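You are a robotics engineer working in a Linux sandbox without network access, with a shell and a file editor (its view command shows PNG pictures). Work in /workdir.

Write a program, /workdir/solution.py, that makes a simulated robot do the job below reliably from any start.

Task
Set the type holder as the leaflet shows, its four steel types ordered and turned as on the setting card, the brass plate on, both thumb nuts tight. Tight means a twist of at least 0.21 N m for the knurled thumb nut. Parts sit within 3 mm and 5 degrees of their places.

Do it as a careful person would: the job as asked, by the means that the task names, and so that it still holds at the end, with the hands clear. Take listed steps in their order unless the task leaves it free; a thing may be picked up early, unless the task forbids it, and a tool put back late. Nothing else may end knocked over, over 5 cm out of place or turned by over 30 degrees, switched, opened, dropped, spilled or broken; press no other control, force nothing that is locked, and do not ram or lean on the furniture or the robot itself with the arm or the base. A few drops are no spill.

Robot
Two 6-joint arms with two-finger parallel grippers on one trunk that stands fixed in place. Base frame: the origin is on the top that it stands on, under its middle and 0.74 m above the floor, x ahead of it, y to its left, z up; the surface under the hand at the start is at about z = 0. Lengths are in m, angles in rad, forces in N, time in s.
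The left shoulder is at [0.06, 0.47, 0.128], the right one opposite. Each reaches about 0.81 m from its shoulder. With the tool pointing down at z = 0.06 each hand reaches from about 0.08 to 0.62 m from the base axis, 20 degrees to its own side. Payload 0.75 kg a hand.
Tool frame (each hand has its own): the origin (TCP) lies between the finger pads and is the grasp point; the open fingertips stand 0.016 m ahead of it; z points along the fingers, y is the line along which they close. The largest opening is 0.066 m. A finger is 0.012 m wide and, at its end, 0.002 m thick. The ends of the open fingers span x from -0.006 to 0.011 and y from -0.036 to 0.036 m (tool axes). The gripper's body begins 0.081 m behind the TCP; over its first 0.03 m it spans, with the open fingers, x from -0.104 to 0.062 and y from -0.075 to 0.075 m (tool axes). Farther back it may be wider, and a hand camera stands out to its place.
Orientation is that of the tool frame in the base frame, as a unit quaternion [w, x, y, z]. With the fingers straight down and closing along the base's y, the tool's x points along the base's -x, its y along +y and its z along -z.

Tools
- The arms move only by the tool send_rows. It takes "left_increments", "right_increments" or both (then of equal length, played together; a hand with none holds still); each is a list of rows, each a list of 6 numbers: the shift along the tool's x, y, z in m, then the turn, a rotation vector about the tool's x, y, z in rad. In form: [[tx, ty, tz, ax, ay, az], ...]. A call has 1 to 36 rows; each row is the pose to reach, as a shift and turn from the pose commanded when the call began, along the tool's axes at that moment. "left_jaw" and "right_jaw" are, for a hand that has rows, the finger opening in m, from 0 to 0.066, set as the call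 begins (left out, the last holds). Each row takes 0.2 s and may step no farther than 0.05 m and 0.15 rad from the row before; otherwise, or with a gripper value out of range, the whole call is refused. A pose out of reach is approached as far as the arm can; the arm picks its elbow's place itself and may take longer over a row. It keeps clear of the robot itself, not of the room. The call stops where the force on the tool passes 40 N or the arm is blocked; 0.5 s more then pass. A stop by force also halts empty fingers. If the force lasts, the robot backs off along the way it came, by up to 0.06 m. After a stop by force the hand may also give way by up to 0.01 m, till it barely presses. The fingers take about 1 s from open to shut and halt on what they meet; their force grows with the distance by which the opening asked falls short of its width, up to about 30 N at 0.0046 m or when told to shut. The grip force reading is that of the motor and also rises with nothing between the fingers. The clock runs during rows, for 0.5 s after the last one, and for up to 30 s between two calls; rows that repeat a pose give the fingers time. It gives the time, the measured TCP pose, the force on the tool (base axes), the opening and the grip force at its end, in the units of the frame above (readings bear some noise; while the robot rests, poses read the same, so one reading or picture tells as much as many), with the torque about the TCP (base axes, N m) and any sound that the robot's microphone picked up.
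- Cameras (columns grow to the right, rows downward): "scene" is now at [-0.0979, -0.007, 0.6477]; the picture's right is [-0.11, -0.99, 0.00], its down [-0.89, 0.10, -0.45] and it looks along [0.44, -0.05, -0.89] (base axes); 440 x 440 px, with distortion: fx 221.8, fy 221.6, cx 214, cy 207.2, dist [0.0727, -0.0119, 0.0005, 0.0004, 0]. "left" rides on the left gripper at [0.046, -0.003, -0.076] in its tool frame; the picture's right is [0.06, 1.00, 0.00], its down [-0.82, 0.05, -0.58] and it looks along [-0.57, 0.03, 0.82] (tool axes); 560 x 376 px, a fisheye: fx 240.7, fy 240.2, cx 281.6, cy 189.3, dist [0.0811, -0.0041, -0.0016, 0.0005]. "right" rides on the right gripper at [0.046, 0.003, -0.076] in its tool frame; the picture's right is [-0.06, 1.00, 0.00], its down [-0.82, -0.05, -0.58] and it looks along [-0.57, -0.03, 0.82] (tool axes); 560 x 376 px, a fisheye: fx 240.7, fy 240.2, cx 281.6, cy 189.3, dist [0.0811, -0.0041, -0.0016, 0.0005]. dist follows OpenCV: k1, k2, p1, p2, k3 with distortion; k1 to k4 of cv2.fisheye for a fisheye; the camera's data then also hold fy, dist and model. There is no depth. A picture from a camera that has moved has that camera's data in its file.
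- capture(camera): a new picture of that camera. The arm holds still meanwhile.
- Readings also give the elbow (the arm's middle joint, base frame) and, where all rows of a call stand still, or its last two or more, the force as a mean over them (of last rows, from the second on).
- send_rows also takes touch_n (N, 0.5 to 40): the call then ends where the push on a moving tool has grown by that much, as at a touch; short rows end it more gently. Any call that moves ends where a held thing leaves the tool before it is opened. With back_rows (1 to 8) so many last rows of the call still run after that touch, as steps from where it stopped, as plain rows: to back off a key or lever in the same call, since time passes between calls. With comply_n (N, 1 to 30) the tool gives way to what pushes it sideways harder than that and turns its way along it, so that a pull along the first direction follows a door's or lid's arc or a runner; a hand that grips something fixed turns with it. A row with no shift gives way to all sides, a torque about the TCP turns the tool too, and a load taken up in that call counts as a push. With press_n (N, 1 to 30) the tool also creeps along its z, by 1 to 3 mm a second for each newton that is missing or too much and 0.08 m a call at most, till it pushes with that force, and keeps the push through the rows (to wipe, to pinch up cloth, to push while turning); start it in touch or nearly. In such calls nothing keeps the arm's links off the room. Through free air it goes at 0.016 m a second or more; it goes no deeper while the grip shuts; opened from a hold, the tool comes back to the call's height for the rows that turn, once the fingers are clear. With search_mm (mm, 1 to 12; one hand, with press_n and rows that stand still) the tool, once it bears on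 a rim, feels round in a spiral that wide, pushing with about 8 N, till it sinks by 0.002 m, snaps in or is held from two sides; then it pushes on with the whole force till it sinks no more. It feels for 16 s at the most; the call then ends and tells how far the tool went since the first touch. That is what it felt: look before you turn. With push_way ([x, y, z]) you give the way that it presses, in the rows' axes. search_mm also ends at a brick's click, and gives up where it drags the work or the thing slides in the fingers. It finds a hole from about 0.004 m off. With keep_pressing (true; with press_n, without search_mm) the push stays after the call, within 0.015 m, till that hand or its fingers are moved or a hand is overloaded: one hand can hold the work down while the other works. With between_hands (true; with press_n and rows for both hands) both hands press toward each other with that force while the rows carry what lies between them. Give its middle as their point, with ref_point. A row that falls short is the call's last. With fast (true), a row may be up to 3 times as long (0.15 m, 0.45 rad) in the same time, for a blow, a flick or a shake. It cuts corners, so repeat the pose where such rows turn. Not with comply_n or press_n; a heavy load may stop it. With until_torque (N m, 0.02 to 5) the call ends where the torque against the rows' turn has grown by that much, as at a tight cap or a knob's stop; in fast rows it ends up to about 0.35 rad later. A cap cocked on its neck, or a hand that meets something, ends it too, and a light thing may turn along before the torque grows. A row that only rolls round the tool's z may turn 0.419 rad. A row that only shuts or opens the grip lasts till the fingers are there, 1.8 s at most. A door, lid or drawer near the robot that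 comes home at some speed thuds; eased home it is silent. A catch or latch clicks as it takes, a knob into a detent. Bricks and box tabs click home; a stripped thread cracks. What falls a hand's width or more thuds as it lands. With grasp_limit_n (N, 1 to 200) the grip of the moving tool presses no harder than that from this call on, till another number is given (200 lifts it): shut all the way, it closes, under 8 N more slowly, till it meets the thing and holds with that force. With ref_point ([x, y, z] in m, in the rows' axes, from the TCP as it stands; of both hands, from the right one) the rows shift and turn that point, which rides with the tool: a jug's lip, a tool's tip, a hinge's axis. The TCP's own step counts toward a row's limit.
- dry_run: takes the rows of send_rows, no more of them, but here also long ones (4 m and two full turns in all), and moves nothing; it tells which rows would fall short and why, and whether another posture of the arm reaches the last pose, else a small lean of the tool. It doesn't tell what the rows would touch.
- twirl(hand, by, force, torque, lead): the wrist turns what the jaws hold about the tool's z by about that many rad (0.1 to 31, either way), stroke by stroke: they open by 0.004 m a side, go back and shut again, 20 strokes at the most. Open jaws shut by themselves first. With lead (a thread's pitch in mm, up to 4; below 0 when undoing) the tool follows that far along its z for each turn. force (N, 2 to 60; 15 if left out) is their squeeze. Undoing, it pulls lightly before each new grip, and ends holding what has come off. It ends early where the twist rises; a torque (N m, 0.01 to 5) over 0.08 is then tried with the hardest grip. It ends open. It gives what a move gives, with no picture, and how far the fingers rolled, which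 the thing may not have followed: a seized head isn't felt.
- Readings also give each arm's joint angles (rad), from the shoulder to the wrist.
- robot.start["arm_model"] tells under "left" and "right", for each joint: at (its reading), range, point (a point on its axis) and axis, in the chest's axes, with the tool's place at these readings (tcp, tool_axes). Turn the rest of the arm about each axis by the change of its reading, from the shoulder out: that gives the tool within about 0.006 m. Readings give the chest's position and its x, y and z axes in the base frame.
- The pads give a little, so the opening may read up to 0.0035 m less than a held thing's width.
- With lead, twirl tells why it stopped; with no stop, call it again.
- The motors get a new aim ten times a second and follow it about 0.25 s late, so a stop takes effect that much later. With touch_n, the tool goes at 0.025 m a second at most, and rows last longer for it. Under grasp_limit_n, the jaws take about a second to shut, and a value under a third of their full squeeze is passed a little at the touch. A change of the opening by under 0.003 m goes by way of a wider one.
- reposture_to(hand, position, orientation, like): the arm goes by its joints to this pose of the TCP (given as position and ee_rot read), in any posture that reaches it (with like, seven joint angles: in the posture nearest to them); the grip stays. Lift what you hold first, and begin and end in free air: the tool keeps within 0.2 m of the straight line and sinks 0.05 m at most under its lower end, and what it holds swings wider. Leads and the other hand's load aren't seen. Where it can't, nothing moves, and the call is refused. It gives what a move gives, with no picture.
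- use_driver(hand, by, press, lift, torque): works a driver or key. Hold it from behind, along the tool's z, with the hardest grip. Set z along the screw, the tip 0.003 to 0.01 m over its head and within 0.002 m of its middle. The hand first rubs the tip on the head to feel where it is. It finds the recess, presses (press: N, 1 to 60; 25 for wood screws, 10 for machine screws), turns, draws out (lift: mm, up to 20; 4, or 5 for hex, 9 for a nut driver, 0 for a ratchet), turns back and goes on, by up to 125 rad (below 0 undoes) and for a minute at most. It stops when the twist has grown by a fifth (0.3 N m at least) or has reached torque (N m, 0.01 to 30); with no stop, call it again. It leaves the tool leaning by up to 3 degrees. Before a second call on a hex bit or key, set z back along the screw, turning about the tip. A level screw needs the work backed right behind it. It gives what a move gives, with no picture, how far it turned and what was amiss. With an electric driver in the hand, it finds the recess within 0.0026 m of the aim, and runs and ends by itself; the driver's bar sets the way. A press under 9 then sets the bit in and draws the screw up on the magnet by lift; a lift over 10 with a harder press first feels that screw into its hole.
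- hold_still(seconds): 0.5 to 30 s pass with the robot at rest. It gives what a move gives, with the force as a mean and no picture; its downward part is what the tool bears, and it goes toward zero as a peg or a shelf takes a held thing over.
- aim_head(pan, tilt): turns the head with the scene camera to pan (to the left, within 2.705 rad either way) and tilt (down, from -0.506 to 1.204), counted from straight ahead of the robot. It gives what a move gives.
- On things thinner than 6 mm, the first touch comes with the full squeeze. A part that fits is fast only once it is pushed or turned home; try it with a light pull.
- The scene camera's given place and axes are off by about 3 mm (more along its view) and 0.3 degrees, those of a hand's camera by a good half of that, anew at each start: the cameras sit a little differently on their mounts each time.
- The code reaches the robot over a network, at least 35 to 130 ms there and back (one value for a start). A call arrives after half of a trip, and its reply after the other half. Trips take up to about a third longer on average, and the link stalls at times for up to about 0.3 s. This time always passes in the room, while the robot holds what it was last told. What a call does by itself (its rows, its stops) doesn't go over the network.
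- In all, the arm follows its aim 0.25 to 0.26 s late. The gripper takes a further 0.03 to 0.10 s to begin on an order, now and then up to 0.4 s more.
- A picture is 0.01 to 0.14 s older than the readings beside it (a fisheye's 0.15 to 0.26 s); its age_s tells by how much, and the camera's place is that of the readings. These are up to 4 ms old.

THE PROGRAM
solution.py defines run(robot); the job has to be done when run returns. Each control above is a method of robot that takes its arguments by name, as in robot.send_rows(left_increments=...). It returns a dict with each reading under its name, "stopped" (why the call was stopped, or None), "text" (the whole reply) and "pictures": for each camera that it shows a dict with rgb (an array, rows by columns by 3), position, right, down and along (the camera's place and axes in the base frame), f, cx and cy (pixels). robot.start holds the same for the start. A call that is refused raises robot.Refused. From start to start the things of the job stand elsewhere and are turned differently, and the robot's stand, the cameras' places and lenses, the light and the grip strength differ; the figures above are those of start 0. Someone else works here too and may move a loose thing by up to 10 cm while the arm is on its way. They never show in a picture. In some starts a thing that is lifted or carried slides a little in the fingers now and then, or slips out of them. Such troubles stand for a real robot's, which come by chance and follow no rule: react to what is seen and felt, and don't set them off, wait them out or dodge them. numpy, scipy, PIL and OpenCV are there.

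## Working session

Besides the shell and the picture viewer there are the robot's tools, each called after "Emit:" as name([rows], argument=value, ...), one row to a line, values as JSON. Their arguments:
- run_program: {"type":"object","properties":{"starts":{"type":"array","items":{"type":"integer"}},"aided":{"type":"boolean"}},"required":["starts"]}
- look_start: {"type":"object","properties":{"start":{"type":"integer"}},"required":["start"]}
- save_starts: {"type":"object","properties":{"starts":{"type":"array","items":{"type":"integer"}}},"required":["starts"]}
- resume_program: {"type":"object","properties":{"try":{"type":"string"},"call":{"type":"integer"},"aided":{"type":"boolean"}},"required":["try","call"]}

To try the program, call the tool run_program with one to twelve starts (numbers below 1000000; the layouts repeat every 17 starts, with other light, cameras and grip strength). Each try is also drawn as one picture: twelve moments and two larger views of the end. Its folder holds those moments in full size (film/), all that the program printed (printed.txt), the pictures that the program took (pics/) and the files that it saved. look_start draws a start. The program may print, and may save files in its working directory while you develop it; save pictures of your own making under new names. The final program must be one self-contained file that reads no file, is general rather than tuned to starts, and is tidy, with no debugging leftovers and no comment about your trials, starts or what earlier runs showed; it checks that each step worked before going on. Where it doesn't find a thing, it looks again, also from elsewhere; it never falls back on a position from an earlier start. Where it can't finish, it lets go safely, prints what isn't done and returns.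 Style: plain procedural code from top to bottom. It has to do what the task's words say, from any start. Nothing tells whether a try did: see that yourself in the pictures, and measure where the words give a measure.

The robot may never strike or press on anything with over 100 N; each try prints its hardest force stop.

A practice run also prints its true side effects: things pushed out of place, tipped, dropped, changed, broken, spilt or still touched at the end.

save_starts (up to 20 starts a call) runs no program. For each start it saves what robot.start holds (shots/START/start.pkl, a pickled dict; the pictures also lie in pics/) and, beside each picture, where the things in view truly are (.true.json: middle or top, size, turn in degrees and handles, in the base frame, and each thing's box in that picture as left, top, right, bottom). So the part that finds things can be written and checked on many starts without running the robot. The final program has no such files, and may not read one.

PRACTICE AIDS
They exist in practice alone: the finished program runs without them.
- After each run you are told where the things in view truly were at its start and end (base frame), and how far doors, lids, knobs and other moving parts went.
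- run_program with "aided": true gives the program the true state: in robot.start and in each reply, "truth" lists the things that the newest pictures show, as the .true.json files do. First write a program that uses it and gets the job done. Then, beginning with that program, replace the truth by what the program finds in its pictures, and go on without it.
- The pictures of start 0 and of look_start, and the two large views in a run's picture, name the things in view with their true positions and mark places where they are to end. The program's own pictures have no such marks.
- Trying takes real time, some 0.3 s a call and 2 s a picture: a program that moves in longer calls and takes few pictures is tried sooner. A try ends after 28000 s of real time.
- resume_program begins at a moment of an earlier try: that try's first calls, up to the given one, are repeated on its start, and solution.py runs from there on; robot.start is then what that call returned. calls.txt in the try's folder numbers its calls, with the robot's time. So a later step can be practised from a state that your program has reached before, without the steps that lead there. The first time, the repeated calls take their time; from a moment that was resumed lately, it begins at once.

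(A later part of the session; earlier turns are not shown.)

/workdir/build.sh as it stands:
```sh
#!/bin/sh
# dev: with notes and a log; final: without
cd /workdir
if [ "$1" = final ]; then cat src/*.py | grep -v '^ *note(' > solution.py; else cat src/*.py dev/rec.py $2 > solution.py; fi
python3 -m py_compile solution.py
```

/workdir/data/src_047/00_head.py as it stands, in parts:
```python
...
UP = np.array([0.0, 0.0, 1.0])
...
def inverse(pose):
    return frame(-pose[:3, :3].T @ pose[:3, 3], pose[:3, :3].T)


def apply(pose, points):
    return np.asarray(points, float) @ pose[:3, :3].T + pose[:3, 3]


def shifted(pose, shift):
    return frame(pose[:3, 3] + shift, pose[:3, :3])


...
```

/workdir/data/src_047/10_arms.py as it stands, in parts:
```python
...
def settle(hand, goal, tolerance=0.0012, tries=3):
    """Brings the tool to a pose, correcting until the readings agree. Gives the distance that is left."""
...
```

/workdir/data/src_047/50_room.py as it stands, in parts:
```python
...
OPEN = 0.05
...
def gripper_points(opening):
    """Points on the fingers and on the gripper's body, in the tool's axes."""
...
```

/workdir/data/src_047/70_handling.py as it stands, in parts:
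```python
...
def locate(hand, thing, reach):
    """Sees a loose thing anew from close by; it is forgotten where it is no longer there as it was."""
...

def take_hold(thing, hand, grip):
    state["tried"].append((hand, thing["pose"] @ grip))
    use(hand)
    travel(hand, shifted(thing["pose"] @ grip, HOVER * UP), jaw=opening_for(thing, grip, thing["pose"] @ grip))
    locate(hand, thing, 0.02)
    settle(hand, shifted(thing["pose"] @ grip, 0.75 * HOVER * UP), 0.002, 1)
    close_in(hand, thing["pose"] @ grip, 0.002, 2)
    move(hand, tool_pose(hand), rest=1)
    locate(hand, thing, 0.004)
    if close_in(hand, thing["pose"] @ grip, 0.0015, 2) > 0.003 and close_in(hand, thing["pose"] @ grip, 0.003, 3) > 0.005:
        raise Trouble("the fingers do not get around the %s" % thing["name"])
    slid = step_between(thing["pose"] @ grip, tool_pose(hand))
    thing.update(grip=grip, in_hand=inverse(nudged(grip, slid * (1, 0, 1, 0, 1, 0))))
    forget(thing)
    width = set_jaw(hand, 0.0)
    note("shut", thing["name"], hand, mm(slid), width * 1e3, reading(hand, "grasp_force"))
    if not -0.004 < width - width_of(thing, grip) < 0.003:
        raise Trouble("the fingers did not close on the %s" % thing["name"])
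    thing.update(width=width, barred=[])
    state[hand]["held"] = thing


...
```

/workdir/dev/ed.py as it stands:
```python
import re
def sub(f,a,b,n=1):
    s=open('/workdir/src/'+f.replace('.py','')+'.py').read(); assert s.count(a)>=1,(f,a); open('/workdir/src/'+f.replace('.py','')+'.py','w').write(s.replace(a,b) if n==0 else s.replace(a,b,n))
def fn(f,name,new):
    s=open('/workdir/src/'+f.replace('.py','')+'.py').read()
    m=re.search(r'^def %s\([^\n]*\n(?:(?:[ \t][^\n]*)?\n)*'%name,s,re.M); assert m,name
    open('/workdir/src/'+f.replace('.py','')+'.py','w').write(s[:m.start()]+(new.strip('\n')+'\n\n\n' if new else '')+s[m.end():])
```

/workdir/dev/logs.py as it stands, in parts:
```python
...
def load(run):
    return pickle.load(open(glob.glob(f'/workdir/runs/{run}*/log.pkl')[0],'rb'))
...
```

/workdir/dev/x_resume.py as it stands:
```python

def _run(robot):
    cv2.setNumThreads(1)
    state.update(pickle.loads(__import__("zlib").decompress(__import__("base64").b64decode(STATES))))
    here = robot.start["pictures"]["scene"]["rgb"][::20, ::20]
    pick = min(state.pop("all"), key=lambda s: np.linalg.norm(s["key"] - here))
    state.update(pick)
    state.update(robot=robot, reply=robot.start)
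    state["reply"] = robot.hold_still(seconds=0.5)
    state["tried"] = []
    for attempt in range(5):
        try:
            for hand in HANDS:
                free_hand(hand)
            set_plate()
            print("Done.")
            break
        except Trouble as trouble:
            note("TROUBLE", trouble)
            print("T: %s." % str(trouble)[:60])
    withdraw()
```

```bash
cd /workdir && cat src/25_parts.py src/50_room.py
```

```text
# ---------------------------------------------------------------- the parts
# Each part's origin is under its middle. Turned by zero it stands as in the finished job.

SIGNS = ("K", "4", "3", "7")  # in the leaflet's order, which runs from right to left on the setting card
PITCH = 0.026
POCKETS = dict(zip(SIGNS, (np.arange(4) - 1.5) * PITCH))
STUDS = (-0.086, 0.086)
BLOCK_TOP, POCKET_FLOOR, PAD_TOP, THREAD_START, STUD_TOP = 0.04, 0.024, 0.05, 0.062, 0.0695
SHANK, HEAD, SIGN_TOP = (-0.009, 0.009, -0.009, 0.009, 0, 0.026), (-0.0063, 0.0063, -0.0063, 0.0063, 0.026, 0.04), 0.0425
PLATE_BOX, WINDOW, TRAY_TOP = (-0.016, 0.016, -0.1, 0.1, 0, 0.006), 0.0146, 0.0145
REST = [(-0.023, 0.023, -0.068, 0.068, 0, 0.005), (-0.023, 0.023, -0.068, -0.054, 0, 0.014), (-0.023, 0.023, 0.054, 0.068, 0, 0.014)]
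NUT_SEAT = PAD_TOP + PLATE_BOX[5]
NUT_RADIUS, NUT_HEIGHT, COLLAR_RADIUS, COLLAR_HEIGHT = 0.014, 0.015, 0.0089, 0.0034
STROKES = {  # the raised signs, as lines from (x, y) to (x, y) in mm
    "K": [(-5.5, -3.4, 5.5, -3.4), (5.1, 3.9, -1.0, -3.4), (0.8, -0.9, -5.3, 3.8)],
    "4": [(-5.6, 1.8, 5.8, 1.8), (5.3, 1.8, -1.5, -4.2), (-1.5, 4.5, -1.5, -4.5)],
    "3": [(-5.4, 3.3, 5.4, 3.3), (4.5, 4.2, 4.5, -4.1), (0.0, 3.3, 0.0, -2.3), (-4.4, 4.2, -4.4, -4.1)],
    "7": [(4.5, 4.4, 4.5, -4.1), (4.8, 3.6, -5.4, -1.3)]}
FINGER = np.array([(0.0184, 0.0252, -0.0358), (0.0085, 0.0, 0.0168), (-0.0017, 0.0, 0.0167), (-0.0275, 0.0072, -0.054)])
KNUCKLE = np.array([(-0.034, 0.008, -0.07), (0.0, 0.03, -0.08), (0.0211, 0.0239, -0.0714), (0.0259, 0.024, -0.0612),
                    (0.0296, 0.0237, -0.0562), (0.031, 0.0187, -0.0531), (0.030, 0.012, -0.051), (0.019, 0.021, -0.0275)])


def holder_shape():
    base, body = (-0.0419, 0.0419, -0.125, 0.125, 0, 0.01), (-0.0223, 0.0223, -0.1002, 0.1002, 0.01, BLOCK_TOP)
    pads = [(-0.016, 0.016, y - 0.014, y + 0.014, BLOCK_TOP, PAD_TOP) for y in STUDS]
    studs = [(-0.002, 0.002, y - 0.002, y + 0.002, PAD_TOP, STUD_TOP) for y in STUDS]
    edges = [block(base, side=-1, inner=0, spacing=0.005), block(body, weight=0.5, spacing=0.005)]
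    edges += [block(pad, weight=0.4, inner=0.4, spacing=0.005) for pad in pads]
    edges += [mark(square(0, y, BLOCK_TOP, 0.0097), weight=0.6) for y in POCKETS.values()]
    edges += [prism(circle(0, y, PAD_TOP, 0.0026, 10), STUD_TOP, weight=0.4, inner=0.2, spacing=0.004) for y in STUDS]
    for x in (-0.0332, 0.0332):
        for y in (-0.1166, 0.1166):
            edges += [mark(circle(x, y, 0.0119, 0.0045, 8), side=1), mark(circle(x, y, 0.0119, 0.0017, 6), side=-1)]
    edges.append(mark(oblong(-0.0385, -0.0245, 0.0602, 0.096, 0.01), side=1, channel=RED, spacing=0.004))
    return shape(edges, [base, body] + pads + studs)


def stroke_corners(stroke):
    start, end = np.reshape(stroke, (2, 2)) / 1000
    aside = unit(end - start)[::-1] * (-0.001, 0.001)
    return np.c_[[start - aside, end - aside, end + aside, start + aside], np.full(4, SIGN_TOP)]


def type_shape(sign=None):
    edges = [block(SHANK, spacing=0.002), block(HEAD, side=-1, spacing=0.002)]
    strokes = [stroke_corners(stroke) for stroke in STROKES.get(sign, [])]
    for corners in strokes:
        rim = mark(corners, side=1, weight=0.5, spacing=0.0015)
        covered = [any(cv2.pointPolygonTest(np.float32(1000 * other[:, :2]), tuple(1000 * point[:2]), True) > -0.6
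                       for other in strokes if other is not corners) for point in rim]
        edges.append(rim[~np.array(covered)])
    return shape(edges, [SHANK, HEAD, (-0.0055, 0.0055, -0.0045, 0.0045, HEAD[5], SIGN_TOP)])


def plate_shape():
    edges = [block(PLATE_BOX, side=1, channel=BRASS, spacing=0.004)]
    edges += [mark(square(0, y, PLATE_BOX[5], WINDOW / 2), side=-1, weight=0.6) for y in POCKETS.values()]
    edges += [mark(circle(0, y, PLATE_BOX[5], 0.0035, 10), weight=0.6) for y in STUDS]
    return shape(edges, [PLATE_BOX])


def nut_shape(hole, **options):
    edges = [prism(circle(0, 0, COLLAR_HEIGHT, 0.01375, 24), 0.0145, inner=0, weight=0.5),
             prism(circle(0, 0, 0, COLLAR_RADIUS, 16), COLLAR_HEIGHT, inner=0, weight=0.5),
             mark(circle(0, 0, NUT_HEIGHT, 0.0133, 36)), mark(circle(0, 0, NUT_HEIGHT, hole, 16), **options),
             mark(circle(0, 0, COLLAR_HEIGHT, 0.0136, 36)[::-1]), mark(circle(0, 0, 0, COLLAR_RADIUS, 24)[::-1]),
             mark(circle(0, 0, 0, hole, 16)[::-1], **options)]
    body = [(-x, x, -y, y, COLLAR_HEIGHT, NUT_HEIGHT) for x, y in ((0.0122, 0.0047), (0.0093, 0.0093), (0.0047, 0.0122))]
    return shape(edges, body + [(-0.006, 0.006, -0.006, 0.006, 0, COLLAR_HEIGHT)])


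def tray_shape():
    body = (-0.047, 0.047, -0.052, 0.052, 0, TRAY_TOP)
    edges = [block(body, side=1, inner=0, spacing=0.006)]
    edges += [mark(square(x, y, body[5], 0.011), side=-1, spacing=0.006) for x in (-0.0273, 0.0273) for y in (-0.0293, 0.0293)]
    return shape(edges, [body, (-0.012, 0.012, -0.075, 0.075, 0, 0.007)])


def sheet_shape(half, depth, height):
    """A sheet that leans back, its origin in the middle of its foot."""
    return shape([mark([(0, half, 0), (0, -half, 0), (depth, -half, height), (depth, half, height)], side=1, spacing=0.02)], [])


def finger_shape(opening):
    edges = []
    for side in (1, -1):
        corners = (FINGER + (0, opening / 2, 0)) * (1, side, 1)
        corners[0] += 0.35 * (corners[1] - corners[0])
        corners[3] += 0.2 * (corners[2] - corners[3])
        corners = corners[::side]
        edges += [edge(a, b, (-UP, -UP), side=-1, spacing=0.002)[1:-1] for a, b in zip(corners, corners[1:])]
    return shape(edges, [])


# A type may have fallen; a nut may be tipped on its rim, or overturned. A quarter turn stands the fallen type and
# the tipped nut up, and tips the overturned nut. LYING holds the axes after that turn, given in those before it.
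LYING = {name: frame(origin, turn((0, np.pi / 2, 0)))
         for name, origin in dict(fallen=(-0.02, 0, SHANK[1]), tipped=(-0.006, 0, 0.0135), overturned=(-0.0135, 0, 0.009)).items()}
TYPES, NUTS = SIGNS + ("fallen",), ("nut", "tipped", "overturned")
SHEETS = dict(leaflet=(0.212, 0.15, 0.265), card=(0.151, 0.098, 0.179))
SHAPES = dict(holder=holder_shape(), tray=tray_shape(), rest=shape([block(box) for box in REST], REST),
              plate=plate_shape(), nut=nut_shape(0.00415, weight=1.5), type=type_shape())
SHAPES.update({sign: type_shape(sign) for sign in SIGNS})
SHAPES.update({name: sheet_shape(*size) for name, size in SHEETS.items()})
SHAPES.update(fallen=moved(SHAPES["type"], LYING["fallen"]), tipped=moved(SHAPES["nut"], LYING["tipped"]),
              overturned=moved(SHAPES["nut"], LYING["overturned"] @ LYING["tipped"]),
              collar=shape([mark(circle(0, 0, NUT_HEIGHT, COLLAR_RADIUS, 32))], []))
FROM_AFAR = dict(SHAPES, nut=nut_shape(0.0033, side=-1, weight=2.5))  # the nut's dark bore shows better than its chamfer
SHAPES["fallen"] = dict(SHAPES["fallen"], size_doubt=0.06)  # with the light, its outline shows on either side of its chamfers


# ---------------------------------------------------------------- room to move

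TRAVEL_HEIGHT = 0.14
OPEN = 0.05
GRIPPER_BODY = [(-0.026, 0.029, -0.075, 0.075, -0.098, -0.072), (0.045, 0.062, -0.011, 0.011, -0.094, -0.071),  # rail, camera
                (-0.113, -0.06, -0.032, 0.032, -0.134, -0.096), (-0.032, 0.032, -0.032, 0.032, -0.23, -0.12)]  # bracket, wrist


def robot_solids():
    """The head's post and the arms' feet, as poses with boxes."""
    solids = [(frame((0, 0, 0.06), turn((0, -0.3, 0))), [(-0.022, 0.022, -0.022, 0.022, 0, 0.45)])]
    for yaw in np.arange(4) * np.pi / 4:
        solids.append((upright(0, 0, 0, yaw), [(-0.043, 0.043, -0.018, 0.018, 0, 0.04), (-0.03, 0.03, -0.012, 0.012, 0, 0.08)]))
        solids += [(upright(*state[hand]["point"][0][:2], 0, yaw), [(-0.104, 0.104, -0.043, 0.043, 0, 0.012),
                                                                    (-0.066, 0.066, -0.027, 0.027, 0, 0.08)]) for hand in HANDS]
    mount = [(-0.22, 0, -0.09, 0.09, 0, 0.02), (-0.22, 0, -0.07, 0.07, 0, 0.08)]
    return solids + [(frame(state[hand]["point"][0] * (1, 1, 0)), mount) for hand in HANDS]


def sheet_solid(name, pose):
    half, depth, height = SHEETS[name]
    return pose @ frame(axes=turn((0, np.arctan2(depth, height), 0))), [(0, 0.06, -half, half, 0, np.hypot(depth, height))]


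def shape_of(thing):
    return SHAPES[thing["name"]]


def solids(*but):
    """All that is known to stand on the table."""
    return state["fixed"] + [(thing["pose"], shape_of(thing)["boxes"]) for thing in state["things"] + state["done"]
                             if not any(thing is other for other in but)]


def assembly(but=None):
    """The holder with what is set on it so far."""
    things = [thing for thing in state["done"] if thing is not but]
    parts = [moved(shape_of(thing), inverse(state["holder"]) @ thing["pose"]) for thing in things]
    for part, thing in zip(parts, things):
        part["edges"] = part["edges"][:0 if thing["name"] != "plate" else None]
    return joined(SHAPES["holder"], *parts)


def hulls(these):
    return [apply(pose, corners_of([box])) for pose, boxes in these for box in boxes]


@lru_cache(maxsize=16)
def gripper_points(opening):
    """Points on the fingers and on the gripper's body, in the tool's axes."""
    points = []
    for rise in np.r_[np.arange(0, 0.04, 0.004), 0.046, 0.055, 0.07]:
        front, back, thick = -0.003 - 0.37 * rise, 0.009 + 0.19 * rise, 0.002 + 0.44 * min(rise, 0.055)
        middle = (front + back) / 2
        for x, y in ((front, 0), (front, 0.5 * thick), (middle, 0), (middle, 0.8 * thick), (back, 0), (back, thick)):
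            points += [(x, side * (opening / 2 + y), 0.0168 - rise) for side in (1, -1)]
    for box in GRIPPER_BODY:
        lines = [np.linspace(low, high, 2 + int((high - low) / 0.03)) for low, high in zip(box[0::2], box[1::2])]
        points += [(x, y, z) for x in lines[0] for y in lines[1] for z in lines[2] if x in box[:2] or y in box[2:4] or z == box[5]]
    return np.array(points)


def clearance(points, these):
    """How far the nearest of the points keeps from the solids."""
    least = 1.0
    for pose, boxes in these:
        boxes = np.array(boxes)
        local = apply(inverse(pose), points)[:, None]
        outside = np.maximum(boxes[:, 0::2] - local, local - boxes[:, 1::2])
        least = min(least, (np.linalg.norm(np.maximum(outside, 0), axis=2) + np.minimum(outside.max(2), 0)).min())
    return least


def at_ease(hand, angles, spare):
    """Whether the wrist stays bent its usual way and off the waist's axis, and the elbow stays over the table."""
    elbow, wrist = joint_at(hand, angles, 2), joint_at(hand, angles, 4) - state[hand]["point"][0]
    return angles[4] > 0.2 + spare and abs(elbow[1]) < 0.63 - spare / 10 and np.hypot(*wrist[:2]) > 0.065 + spare / 10


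def posture(hand, pose, spare=0.1):
    """Joint angles for a pose that lies within the arm's reach, with so much to spare; else None."""
    arm = state[hand]
    if np.linalg.norm(pose[:3, 3] - 0.205 * pose[:3, 2] - arm["point"][1]) > 0.62:
        return None
    angles = solve(hand, pose)
    if angles is None or angles[2] < 0.35 + spare or not at_ease(hand, angles, spare):
        return None
    inside = np.abs(angles - arm["offset"] - arm["range"].mean(1)) < np.ptp(arm["range"], axis=1) / 2 - 0.02 - spare / 2
    return angles if inside.all() else None


def within_reach(hand, pose):
    """The pose, leaned outward or inward as far as the arm needs to get there; None where that doesn't help."""
    axis = unit(np.cross(pose[:3, 3] - state[hand]["point"][0], UP))
    for lean in sorted(np.arange(-8, 9) * 0.08, key=abs):
        leaned = frame(pose[:3, 3], turn(axis * lean) @ pose[:3, :3])
        if posture(hand, leaned, 0.05) is not None:
            return leaned
    return None


def raised(hand, pose, height=TRAVEL_HEIGHT):
    return within_reach(hand, shifted(pose, UP * max(0, height - pose[2, 3])))


def tool_over(x, y, z, yaw):
    return frame((x, y, z), turn((0, 0, yaw)) @ DOWN)


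def bearing(hand, point):
    """The tool's yaw at which the wrist is not rolled."""
    away = np.asarray(point)[:2] - state[hand]["point"][0][:2]
    return np.arctan2(away[1], away[0])


def rolled(hand, point, roll):
    """The tool's pose at a point, pointing down, with the wrist at that angle."""
    return tool_over(*point, bearing(hand, point) - roll)


def course(hand, route):
    """Poses along a route from where the tool is, closely spaced."""
    stations = [read_angles(hand) + state[hand]["offset"]] + [solve(hand, pose) for pose in route]
    poses = []
    for start, end in zip(stations, stations[1:]):
        poses += path_between(hand, start, end, np.linspace(0, 1, 2 + int(np.abs(end - start).max() / 0.25))[1:])
    return poses


def objection(hand, poses):
    """What speaks against the arm going through these poses; empty where nothing does."""
    poses = [poses[i] for i in np.unique(np.linspace(0, len(poses) - 1, 36).round().astype(int))]
    angles, read = read_angles(hand) + state[hand]["offset"], []
    for pose in poses:
        angles = solve(hand, pose, angles)
        if angles is None or not at_ease(hand, angles, -0.06):
            return "out of reach"
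        read.append(forward(hand, angles - state[hand]["offset"])[0])
    try:
        text = state["robot"].dry_run(**{hand + "_increments": rows_to(read_pose(hand), read)})["text"]
    except state["robot"].Refused as refusal:
        return str(refusal)
    note("dry run:", len(poses), text[28:150]) if "fall short" in text else 0
    return text if "fall short" in text else ""


def routes(hand, goal):
    """Ways to a pose through the free space over the table, the plainest first."""
    here = tool_pose(hand)
    for height in (TRAVEL_HEIGHT, TRAVEL_HEIGHT + 0.06):
        first = [] if here[2, 3] > height - 0.015 else [raised(hand, here, height)]
        last = [raised(hand, goal, height), goal] if goal[2, 3] < height - 0.001 else [goal]
        if any(pose is None for pose in first + last):
            continue
        yield first + last
        for x, y in ((0.21, 0.2), (0.17, 0.25), (0.24, 0.08), (0.27, 0.3), (0.06, 0.24)):
            place = (x, np.sign(state[hand]["point"][0][1]) * y, height)
            yield first + [rolled(hand, place, roll_in(hand, angles)) for angles in (read_angles(hand), solve(hand, last[0]))] + last


def free_route(hand, goal, jaw=None):
    """A way to a pose on which the tool, and what it holds, touch nothing; None where there is none."""
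    if goal is None or posture(hand, goal, 0) is None:
        return None
    held = state[hand]["held"]
    points = gripper_points(max(jaw or 0, round(reading(hand, "grip_width"), 3)))
    if held:
        points = np.vstack([points, apply(held["in_hand"], shape_of(held)["edges"][::9, :3])])
    around, here = solids(), tool_pose(hand)
    least = np.clip(clearance(apply(shifted(here, UP * max(0, TRAVEL_HEIGHT - here[2, 3])), points), around) - 0.002, 0, 0.008)
    for route in routes(hand, goal):
        poses = course(hand, route)
        if all(clearance(apply(pose, points), around) > least for pose in poses if pose[2, 3] > TRAVEL_HEIGHT - 0.02):
            against = objection(hand, poses)
            if not against:
                return route
            if "no clear posture" in against:
                break
    return None


def follow(hand, route, jaw=None):
    for pose in route:
        last = pose is route[-1]
        stopped = move(hand, pose, rest=2 * last, jaw=jaw if last or pose is not route[0] else None)
        if stopped:
            raise Trouble("the %s arm was stopped on its way (%s)" % (hand, stopped))


def travel(hand, goal, jaw=None):
    route = free_route(hand, goal, jaw)
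    if not route:
        raise Trouble("the %s arm has no free way" % hand)
    follow(hand, route, jaw)


def park(hand):
    x, y = state[hand]["point"][0][:2] + (0.16, 0)
    if np.linalg.norm(tool_pose(hand)[:3, 3] - (x, y, 0.3)) > 0.04:
        travel(hand, tool_over(x, y, 0.3, 0))


def use(hand):
    """Gets the other arm out of this one's way."""
    park(HANDS[hand == "left"])


def can_get_to(hand, pose, spare=0.006):
    """Whether the robot lets the tool come down to a pose, with a little to spare."""
    use(hand)
    return free_route(hand, shifted(pose, -spare * UP)) is not None
```

```bash
cd /workdir && python3 - <<'EOF'
exec(open('/workdir/dev/ed.py').read())
sub('70_handling', '''def take_hold(thing, hand, grip):
''', '''def above_table(pose, grip):
    """The grip on a thing at a pose, raised where it would take the fingertips into the table."""
    sunk = max(0, -apply(pose @ grip, gripper_points(OPEN))[:, 2].min())
    return inverse(pose) @ shifted(pose @ grip, sunk * UP)


def take_hold(thing, hand, grip):
''')
sub('70_handling', '''    locate(hand, thing, 0.02)
    settle(hand, shifted(thing["pose"] @ grip, 0.75''', '''    locate(hand, thing, 0.02)
    grip = above_table(thing["pose"], grip)
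    settle(hand, shifted(thing["pose"] @ grip, 0.75''')
EOF
diff -r data/src_047 src; ./build.sh dev "dev/x_states.py dev/x_resume.py"; ls runs/045_start5 runs/046_start3; cat dev/rec.py; cat dev/look.py | head -30
```

```text
diff -r data/src_047/70_handling.py src/70_handling.py
210a211,216
> def above_table(pose, grip):
>     """The grip on a thing at a pose, raised where it would take the fingertips into the table."""
>     sunk = max(0, -apply(pose @ grip, gripper_points(OPEN))[:, 2].min())
>     return inverse(pose) @ shifted(pose @ grip, sunk * UP)
> 
> 
215a222
>     grip = above_table(thing["pose"], grip)
runs/045_start5:
calls.txt
film
film.png
log.pkl
notes.txt
pics
printed.txt
solution.py

runs/046_start3:
calls.txt
film
film.png
log.pkl
notes.txt
pics
printed.txt
solution.py


import pickle, time, traceback
class Rec:
    def __init__(s,robot):
        s._r=robot; s.start=robot.start; s.Refused=robot.Refused; s.log=[('start',{},robot.start)]; s.f=open('notes.txt','w')
    def __getattr__(s,n):
        f=getattr(s._r,n)
        def g(**kw):
            try: r=f(**kw)
            except s.Refused as e: s.log.append((n,kw,None)); note('REFUSED',n,str(e)[:200]); raise
            s.log.append((n,kw,r)); return r
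        return g
    def dump(s): pickle.dump([(n,kw if n!='dry_run' else {},r and {k:v for k,v in r.items() if k!='pictures'}) for n,kw,r in s.log],open('log.pkl','wb'))
def note(*a):
    R=state['robot']; np.set_printoptions(precision=1,suppress=True,linewidth=200)
    print('#%d'%(len(R.log)-1),*[('%.2f'%x if isinstance(x,float) else x) for x in a],file=R.f,flush=True)
def mm(step): return np.r_[step[:3]*1e3,np.degrees(step[3:])]
_run=run
def run(robot):
    robot=Rec(robot)
    try: _run(robot)
    except Exception: print(traceback.format_exc()[-700:])
    finally: robot.dump()
"""python3 dev/look.py RUN capture_call... : montage of the pictures taken at these calls of the notes."""
import sys,os,glob,cv2,numpy as np
sys.path.insert(0,'/workdir/dev')
from mont import mont
run=sys.argv[1]; d='/workdir/runs/'+run
caps=[int(l.split()[0]) for l in open(d+'/calls.txt') if 'capture' in l]
files=[f for f in sorted(glob.glob(d+'/pics/*.png'),key=lambda f:int(os.path.basename(f).split('_')[0])) if not os.path.basename(f).startswith('000')]
ims=[]
for a in sys.argv[2:]:
    k=max(i for i,c in enumerate(caps) if c<=int(a)); f=files[k]; im=cv2.imread(f); im=(255*(im/255.)**0.75).astype(np.uint8)
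    im=cv2.resize(im[110:310,70:370],None,fx=1.866,fy=1.866,interpolation=cv2.INTER_CUBIC) if 'scene' in f else im[::-1,::-1].copy()
    cv2.putText(im,'%d %s'%(caps[k],os.path.basename(f)[:-4]),(5,18),0,0.6,(0,0,255),2); ims.append(im)
mont(ims,2 if len(ims)<5 else 3,'/workdir/v/a.png',1 if len(ims)<5 else 0.8)
```

Emit:
resume_program(try="038_start5", call=423)

```text
start 5: the program ran to its end; ended at 529 s after 98 calls; force stops 0; side effects: none; picture: runs/047_start5/film.png
truly, at the start (base frame, m): steel type middle [0.224, -0.028, 0.021], turned 68.0 degrees; steel type middle [0.191, -0.11, 0.021], turned 168.0 degrees; steel type middle [0.228, -0.091, 0.021], turned -114.0 degrees; steel type middle [0.219, 0.087, 0.021], turned -123.0 degrees; brass retaining plate middle [0.063, -0.29, 0.017], turned -90.0 degrees; knurled thumb nut middle [-0.059, -0.275, 0.008], turned 164.0 degrees; knurled thumb nut middle [0.162, -0.368, 0.008], turned 128.0 degrees; type holder leaflet middle [0.387, -0.341, 0.133], turned -97.0 degrees; setting card middle [0.351, 0.145, 0.089], turned -82.0 degrees
truly, at the end (base frame, m): steel type middle [0.098, -0.069, 0.045], turned -90.0 degrees; steel type middle [0.098, -0.043, 0.045], turned -90.0 degrees; steel type middle [0.098, -0.017, 0.045], turned -90.0 degrees; steel type middle [0.098, 0.009, 0.045], turned -90.0 degrees; brass retaining plate middle [0.098, -0.029, 0.053], turned -90.0 degrees; knurled thumb nut middle [-0.059, -0.275, 0.008], turned 164.0 degrees; knurled thumb nut middle [0.162, -0.368, 0.008], turned 128.0 degrees; type holder leaflet middle [0.387, -0.341, 0.133], turned -97.0 degrees; setting card middle [0.351, 0.145, 0.089], turned -82.0 degrees
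T: no hand can grip the plate.
Done.
```

```bash
cd /workdir && grep -n "close in\|take \|plate seen\|shut\|TROUBLE\|locate\|drag\|put down" runs/047_start5/notes.txt | cut -c1-220; echo; grep -n "close in\|take \|plate seen\|shut\|TROUBLE\|locate\|drag\|put down" runs/045_start5/notes.txt | cut -c1-220
```

```text
2:#5 plate seen [ 36.3 -49.8   1.8] [-4.9  2.3 -1.3] 0.62 flat [ 42.9 -50.8   0. ]
3:#5 drag 1 9 None
4:#14 drag -1 8 [   8.7 -137.8    7.4]
5:#18 locate plate [-0.1 -3.4 -3.7  1.5 -0.2  0.1] 0.43
6:#23 locate plate [ 0.1  3.4 -5.2 -2.3 -0.7 -0.3] 0.46
7:#26 shut plate right [ 0.3  1.  -0.2  0.3  0.   0.5] 32.10 32.70
8:#29 TROUBLE no hand can grip the plate
10:#39 plate seen [  17.8 -136.4   -1.8] [-5.2  0.9  0.1] 0.82 flat [  24.1 -137.5    0. ]
15:#56 take plate right direct 0.62 lean 0.15 [  17.8 -136.4    4.6] [101.6 -22.5  50. ] 32.00
16:#60 locate plate [ 0.7 -0.2 -5.8 -0.5 -0.5 -0.1] 0.78
17:#64 locate plate [ 0.  -0.2 -0.8 -0.3 -0.2 -0. ] 0.74
18:#66 close in [-0.3 -0.3 -1.6 -0.2 -0.2 -0.1] 1.64 [1.6, -3.2, 11.0]
19:#69 shut plate right [ 0.5  0.8 -2.1 -0.3  0.3  0.1] 31.70 32.90

2:#5 plate seen [ 36.4 -49.8   1.9] [-4.9  2.2 -1.2] 0.62 flat [ 42.9 -50.8   0. ]
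3:#5 drag 1 9 None
4:#14 drag -1 8 [   8.7 -137.7    7.2]
5:#18 locate plate [ 0.2  0.5 -5.7 -0.1 -0.6 -0.1] 0.53
6:#21 close in [-1.8  1.2 -1.3 -0.3 -0.4  0.2] 1.76 [-2.1, -1.7, 7.9]
7:#23 locate plate [-0.   0.4 -1.2 -0.8 -0.7 -0. ] 0.48
8:#25 close in [-1.7  1.3 -1.8 -0.  -0.2 -0.5] 2.21 [-2.2, -9.9, 13.4]
9:#27 shut plate right [-0.6 -0.  -3.4 -0.2  0.2  0.1] 31.90 32.90
10:#30 TROUBLE no hand can grip the plate
12:#40 plate seen [  15.9 -137.7   -1.3] [-5.5  0.6 -0. ] 0.82 flat [  22.8 -139.4    0. ]
17:#57 take plate right direct 0.62 lean 0.15 [  15.9 -137.7    4.1] [101.6 -22.5  50. ] 32.00
18:#61 locate plate [ 1.2 -0.7 -5.5 -0.2 -0.5 -0.1] 0.78
19:#64 close in [-0.9 -0.4 -2.9 -0.5  0.   0.5] 3.00 [0.7, -8.6, 22.7]
20:#67 locate plate [-0.1  0.1 -1.3 -0.4 -0.2 -0.1] 0.74
21:#69 close in [-1.5  0.4 -4.2  0.  -0.4 -0.2] 4.33 [2.0, -11.4, 34.0]
22:#72 shut plate right [-2.1  0.3 -4.9 -0.  -0.3  0. ] 31.80 33.00
23:#73 TROUBLE the plate has slipped out of the fingers
25:#82 plate seen [  18.3 -142.6    1.5] [-6.4  1.1 -0.6] 0.85 flat [  24.8 -143.9    0. ]
30:#99 take plate right direct 0.93 lean 0.15 [  18.3 -142.6    5. ] [101.6 -22.5  50. ] 32.00
31:#103 locate plate [-0.1 -0.2 -4.5 -0.6 -0.4 -0.1] 0.76
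32:#105 close in [-0.5 -0.  -4.4 -0.   0.  -0.4] 4.47 [1.6, -5.7, 18.5]
33:#109 locate plate [ 0.3 -0.  -0.5 -0.2 -0.1 -0.1] 0.72
34:#110 close in [-2.4  0.8 -4.7 -0.2 -0.7 -0. ] 4.99 [1.8, -4.3, 24.4]
35:#113 shut plate right [-0.1 -0.4 -5.4 -0.1  0.3  0. ] 31.70 32.80
```

Emit:
resume_program(try="038_start3", call=359)

```text
start 3: the program ran to its end; ended at 543 s after 111 calls; force stops 1, the hardest at 40 N; side effects: none; picture: runs/048_start3/film.png
truly, at the start (base frame, m): steel type middle [0.339, 0.423, 0.021], turned -147.0 degrees; steel type middle [0.127, 0.008, 0.021], turned -97.0 degrees; steel type middle [0.345, 0.314, 0.021], turned 132.0 degrees; steel type middle [0.299, 0.225, 0.021], turned -5.0 degrees; brass retaining plate middle [0.163, -0.19, 0.017], turned -90.0 degrees; knurled thumb nut middle [0.37, 0.128, 0.008], turned -130.0 degrees; knurled thumb nut middle [0.085, -0.233, 0.008], turned 109.0 degrees; setting card middle [0.491, 0.354, 0.089], turned -109.0 degrees; type holder leaflet middle [0.46, -0.129, 0.133], turned -86.0 degrees
truly, at the end (base frame, m): steel type middle [0.198, 0.031, 0.045], turned -90.0 degrees; steel type middle [0.198, 0.057, 0.045], turned -90.0 degrees; steel type middle [0.198, 0.083, 0.045], turned -90.0 degrees; steel type middle [0.198, 0.109, 0.045], turned -90.0 degrees; brass retaining plate middle [0.199, 0.069, 0.053], turned -90.0 degrees; knurled thumb nut middle [0.37, 0.128, 0.008], turned -130.0 degrees; knurled thumb nut middle [0.085, -0.233, 0.008], turned 109.0 degrees; setting card middle [0.491, 0.354, 0.089], turned -109.0 degrees
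T: no hand can grip the plate.
Done.
```

```bash
cd /workdir; grep -n "close in\|take \|plate seen\|shut\|TROUBLE\|locate\|drag\|put down" runs/048_start3/notes.txt | cut -c1-220; echo; grep -n "close in\|take \|plate seen\|shut\|TROUBLE\|locate\|drag\|put down" runs/046_start3/notes.txt | cut -c1-220; grep -n -i "stop" runs/048_start3/calls.txt | cut -c1-250
```

```text
2:#5 plate seen [ 51.1 -35.    0.4] [19.   0.9 -0.2] 0.52 flat [ 49.7 -36.1   0. ]
3:#5 drag 1 9 None
4:#14 drag -1 9 [  80.4 -120.1    4.6]
5:#18 locate plate [-3.9  0.6 -4.6 -0.9 -0.  -0. ] 0.48
6:#22 locate plate [-0.4  1.   1.1  0.  -0.1  0.1] 0.49
7:#23 shut plate right [-0.4  0.7  0.7  0.   0.1  0.1] 31.70 30.20
8:#26 TROUBLE no hand can grip the plate
10:#34 plate seen [  69.9 -120.    -0.2] [19.2  0.5  0.4] 0.75 flat [  69.2 -120.4    0. ]
11:#47 take plate left direct 0.48 lean 0.15 [  69.9 -120.     4.1] [199.1  69.1  50. ] 32.00
12:#51 locate plate [ 2.2  0.7 -3.7 -0.7 -0.  -0.2] 0.80
13:#56 locate plate [-0.1 -0.3  0.3  0.1 -0.  -0. ] 0.75
14:#57 shut plate left [ 0.6  0.1  0.6 -0.3 -0.2  0.2] 31.80 30.30

2:#5 plate seen [ 51.  -34.1  -0.8] [18.8 -0.7 -0.2] 0.52 flat [ 49.7 -36.1   0. ]
3:#5 drag 1 9 None
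4:#14 drag -1 9 [  80.  -119.2    4.2]
5:#18 locate plate [-4.1 -0.5 -3.9  0.6  0.   0.2] 0.46
6:#21 close in [-2.5  0.2 -4.2  0.1 -0.4  0.3] 4.79 [0.6, -13.6, 32.0]
7:#25 locate plate [-0.6  0.9  0.6  0.  -0.2  0.1] 0.49
8:#26 close in [-1.4 -0.6 -3.9 -0.1  0.1 -0.1] 4.12 [2.6, -7.6, 26.0]
9:#29 shut plate right [-1.  -0.1 -4.2  0.1  0.  -0. ] 31.50 29.80
10:#32 TROUBLE no hand can grip the plate
12:#40 plate seen [  69.6 -125.3   -0.4] [20.1  0.3  0.6] 0.75 flat [  68.5 -125.4    0. ]
13:#53 take plate left direct 0.53 lean 0.15 [  69.6 -125.3    3.7] [199.1  69.1  50. ] 32.00
14:#57 locate plate [ 1.3  0.8 -3.2 -0.4 -0.1 -0.1] 0.79
15:#60 close in [-3.   0.8 -5.7  0.2 -0.4 -0.1] 6.13 [0.9, 7.8, 0.5]
16:#62 locate plate [ 0.4  0.4  0.4  0.1 -0.   0. ] 0.76
17:#64 close in [-0.4  1.  -1.5  0.  -0.2 -0.1] 1.54 [1.1, -2.5, 2.1]
18:#65 shut plate left [-0.4  1.  -1.5  0.  -0.2 -0.1] 31.50 29.90
```

```bash
cd /workdir && cat runs/048_start3/notes.txt | cut -c1-200 | sed -n 10,60p; python3 - <<'EOF'
import pickle
L=pickle.load(open('/workdir/runs/048_start3/log.pkl','rb'))
for i,(n,kw,r) in enumerate(L):
    if r and r.get('stopped'):
        print(i,n,[k for k in kw],r['stopped'][:200],r['left_position'],r['left_wrist_force'],r['right_position'],r['right_wrist_force'])
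EOF
```

```text
#34 plate seen [  69.9 -120.    -0.2] [19.2  0.5  0.4] 0.75 flat [  69.2 -120.4    0. ]
#47 take plate left direct 0.48 lean 0.15 [  69.9 -120.     4.1] [199.1  69.1  50. ] 32.00
#51 locate plate [ 2.2  0.7 -3.7 -0.7 -0.  -0.2] 0.80
#56 locate plate [-0.1 -0.3  0.3  0.1 -0.  -0. ] 0.75
#57 shut plate left [ 0.6  0.1  0.6 -0.3 -0.2  0.2] 31.80 30.30
#59 in hand [-0.   1.7 -0.4 -3.7  0.   0.1] 0.60 width 31.80
#64 in hand [ -0.   -3.4  -0.  -21.7   0.    0. ] 0.62 width 31.80
#64 holder [ 0.   0.9  0.7  0.1 -0.1  0. ] 0.63
#68 in hand [  0.1  -1.1   1.1 -11.7   0.   -0.7] 0.51 width 31.50
#68 holder [ 0.2 -0.5 -0.2 -0.1  0.  -0.1] 0.77
#68 off [ -5.   -4.   26.7 -11.9   0.1  -1.8]
#71 settled [-2.2 -0.8 21.2  0.6  0.3 -0.1]
#72 lowered [-2.3 -0.9 20.9  0.1  0.1 -0.3] [-0.3, 1.1, -1.7]
#73 press 6 {'search_mm': 4} None ['the left tool went since the first touch: [-0.0104, 0.0004, -0.0016]'] [3.5, -10.4, 5.2]
#73 after [-12.5  -1.5  17.2   0.1  -0.5   0.2] [3.5, -10.4, 5.2]
#74 in hand [-0.  -3.8  0.9 -1.5 -0.   0.7] 0.56 width 31.60
#74 holder [-0.  -0.3  0.1 -0.1  0.2  0. ] 0.76
#74 seen after [-12.7  -5.1  17.9  -1.4  -0.7   0.8]
#79 in hand [ 0.  -0.  -0.  -0.1 -0.  -0. ] 0.55 width 31.60
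#79 holder [ 0.  -0.4  0.1 -0.  -0.  -0. ] 0.82
#79 off [-1.9 -0.8 26.7  0.4 -0.  -0.3]
#80 settled [ 0.  -0.2 23.2  0.  -0.1  0.1]
#81 lowered [ 0.1  0.3 20.1 -0.  -0.2  0.1] [1.3, -6.3, 13.4]
#82 press 6 {'search_mm': 4} None ['the left tool went since the first touch: [-0.0106, -0.0067, -0.0025]'] [3.0, -9.1, 6.3]
#82 after [-10.5  -6.5  17.9   0.1  -0.1  -1.1] [3.0, -9.1, 6.3]
#83 in hand [-0.  -0.1  0.2 -1.7  0.   0.1] 0.54 width 31.60
#83 holder [-0.1  0.1 -0.2 -0.   0.  -0. ] 0.78
#83 seen after [-10.4  -6.7  18.2  -1.7  -0.2  -1. ]
#88 in hand [ 0.1 -0.1 -0.2  0.   0.  -0. ] 0.55 width 31.60
#88 holder [-0.  -0.1  0.2  0.   0.   0. ] 0.81
#88 off [ 0.7  0.1 24.4  0.5  0.1 -0. ]
#91 settled [ 0.1  1.1 20.8  0.2  0.3  0.1]
#92 lowered [ 0.   0.6 20.  -0.   0.   0.2] [2.0, -4.2, 9.4]
#93 press 6 {'search_mm': 4} None ['the left tool went since the first touch: [-0.0122, -0.0061, -0.0027]'] [2.9, -7.8, 3.0]
#93 after [-12.3  -5.3  17.3   0.1  -0.7   2.1] [2.9, -7.8, 3.0]
#94 in hand [-0.1 -3.3  0.8 -1.6 -0.  -0.1] 0.56 width 31.60
#94 holder [ 0.2  0.1 -0.   0.   0.  -0. ] 0.77
#94 seen after [-12.5  -8.7  18.1  -1.5  -0.8   2. ]
#99 in hand [ 0.  -3.6 -0.1 -0.1 -0.  -0. ] 0.58 width 31.60
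#99 holder [-0.2 -0.  -0.4  0.   0.  -0. ] 0.81
#99 off [-2.2 -3.6 25.   0.4  0.1 -0.5]
#102 settled [ 0.1  0.3 21.9  0.2  0.  -0. ]
#103 lowered [ 0.4 -0.2 20.4 -0.3 -0.2  0.1] [0.9, -7.2, 12.5]
#104 press 6 {'search_mm': 4} stopped in row 3 (left hand): it sank and bears again, or is held from two sides; the commanded pose is now the measured one ['the left tool went since the first touch: [
#104 after [ 0.8  5.2  1.   0.1 -0.2 -0. ] [-1.2, 4.5, -1.5]
#105 in hand [-0.  -2.9  0.4 -0.5  0.  -0. ] 0.59 width 31.60
#105 holder [ 0.1 -0.   0.3  0.   0.   0. ] 0.84
#105 seen after [ 0.7  2.4  1.2 -0.4 -0.2 -0.1]
#108 holder [-0.2 -0.3 -0.3 -0.   0.  -0. ] 0.88
#108 seated plate [ 0.6 -0.2  0.5 -0.3  0.1 -0. ] 0.70
72 send_rows ['left_increments'] stopped in row 5 (left hand): the force on the tool passed its limit at 40 N (the readings are from after the stop); the commanded pose is now the measured one [0.1987, 0.0601, 0.0854] [-0.3, 1.1, -1.7] [0.2223, -0.4729, 0.3004] [-1.5, 0.2, -1.0]
104 send_rows ['press_n', 'push_way', 'search_mm', 'left_increments'] stopped in row 3 (left hand): it sank and bears again, or is held from two sides; the commanded pose is now the measured one [0.2021, 0.0756, 0.0638] [-1.2, 4.5, -1.5] [0.2226, -0.4732, 0.3004] [0.2, 0.4, 0.4]
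```

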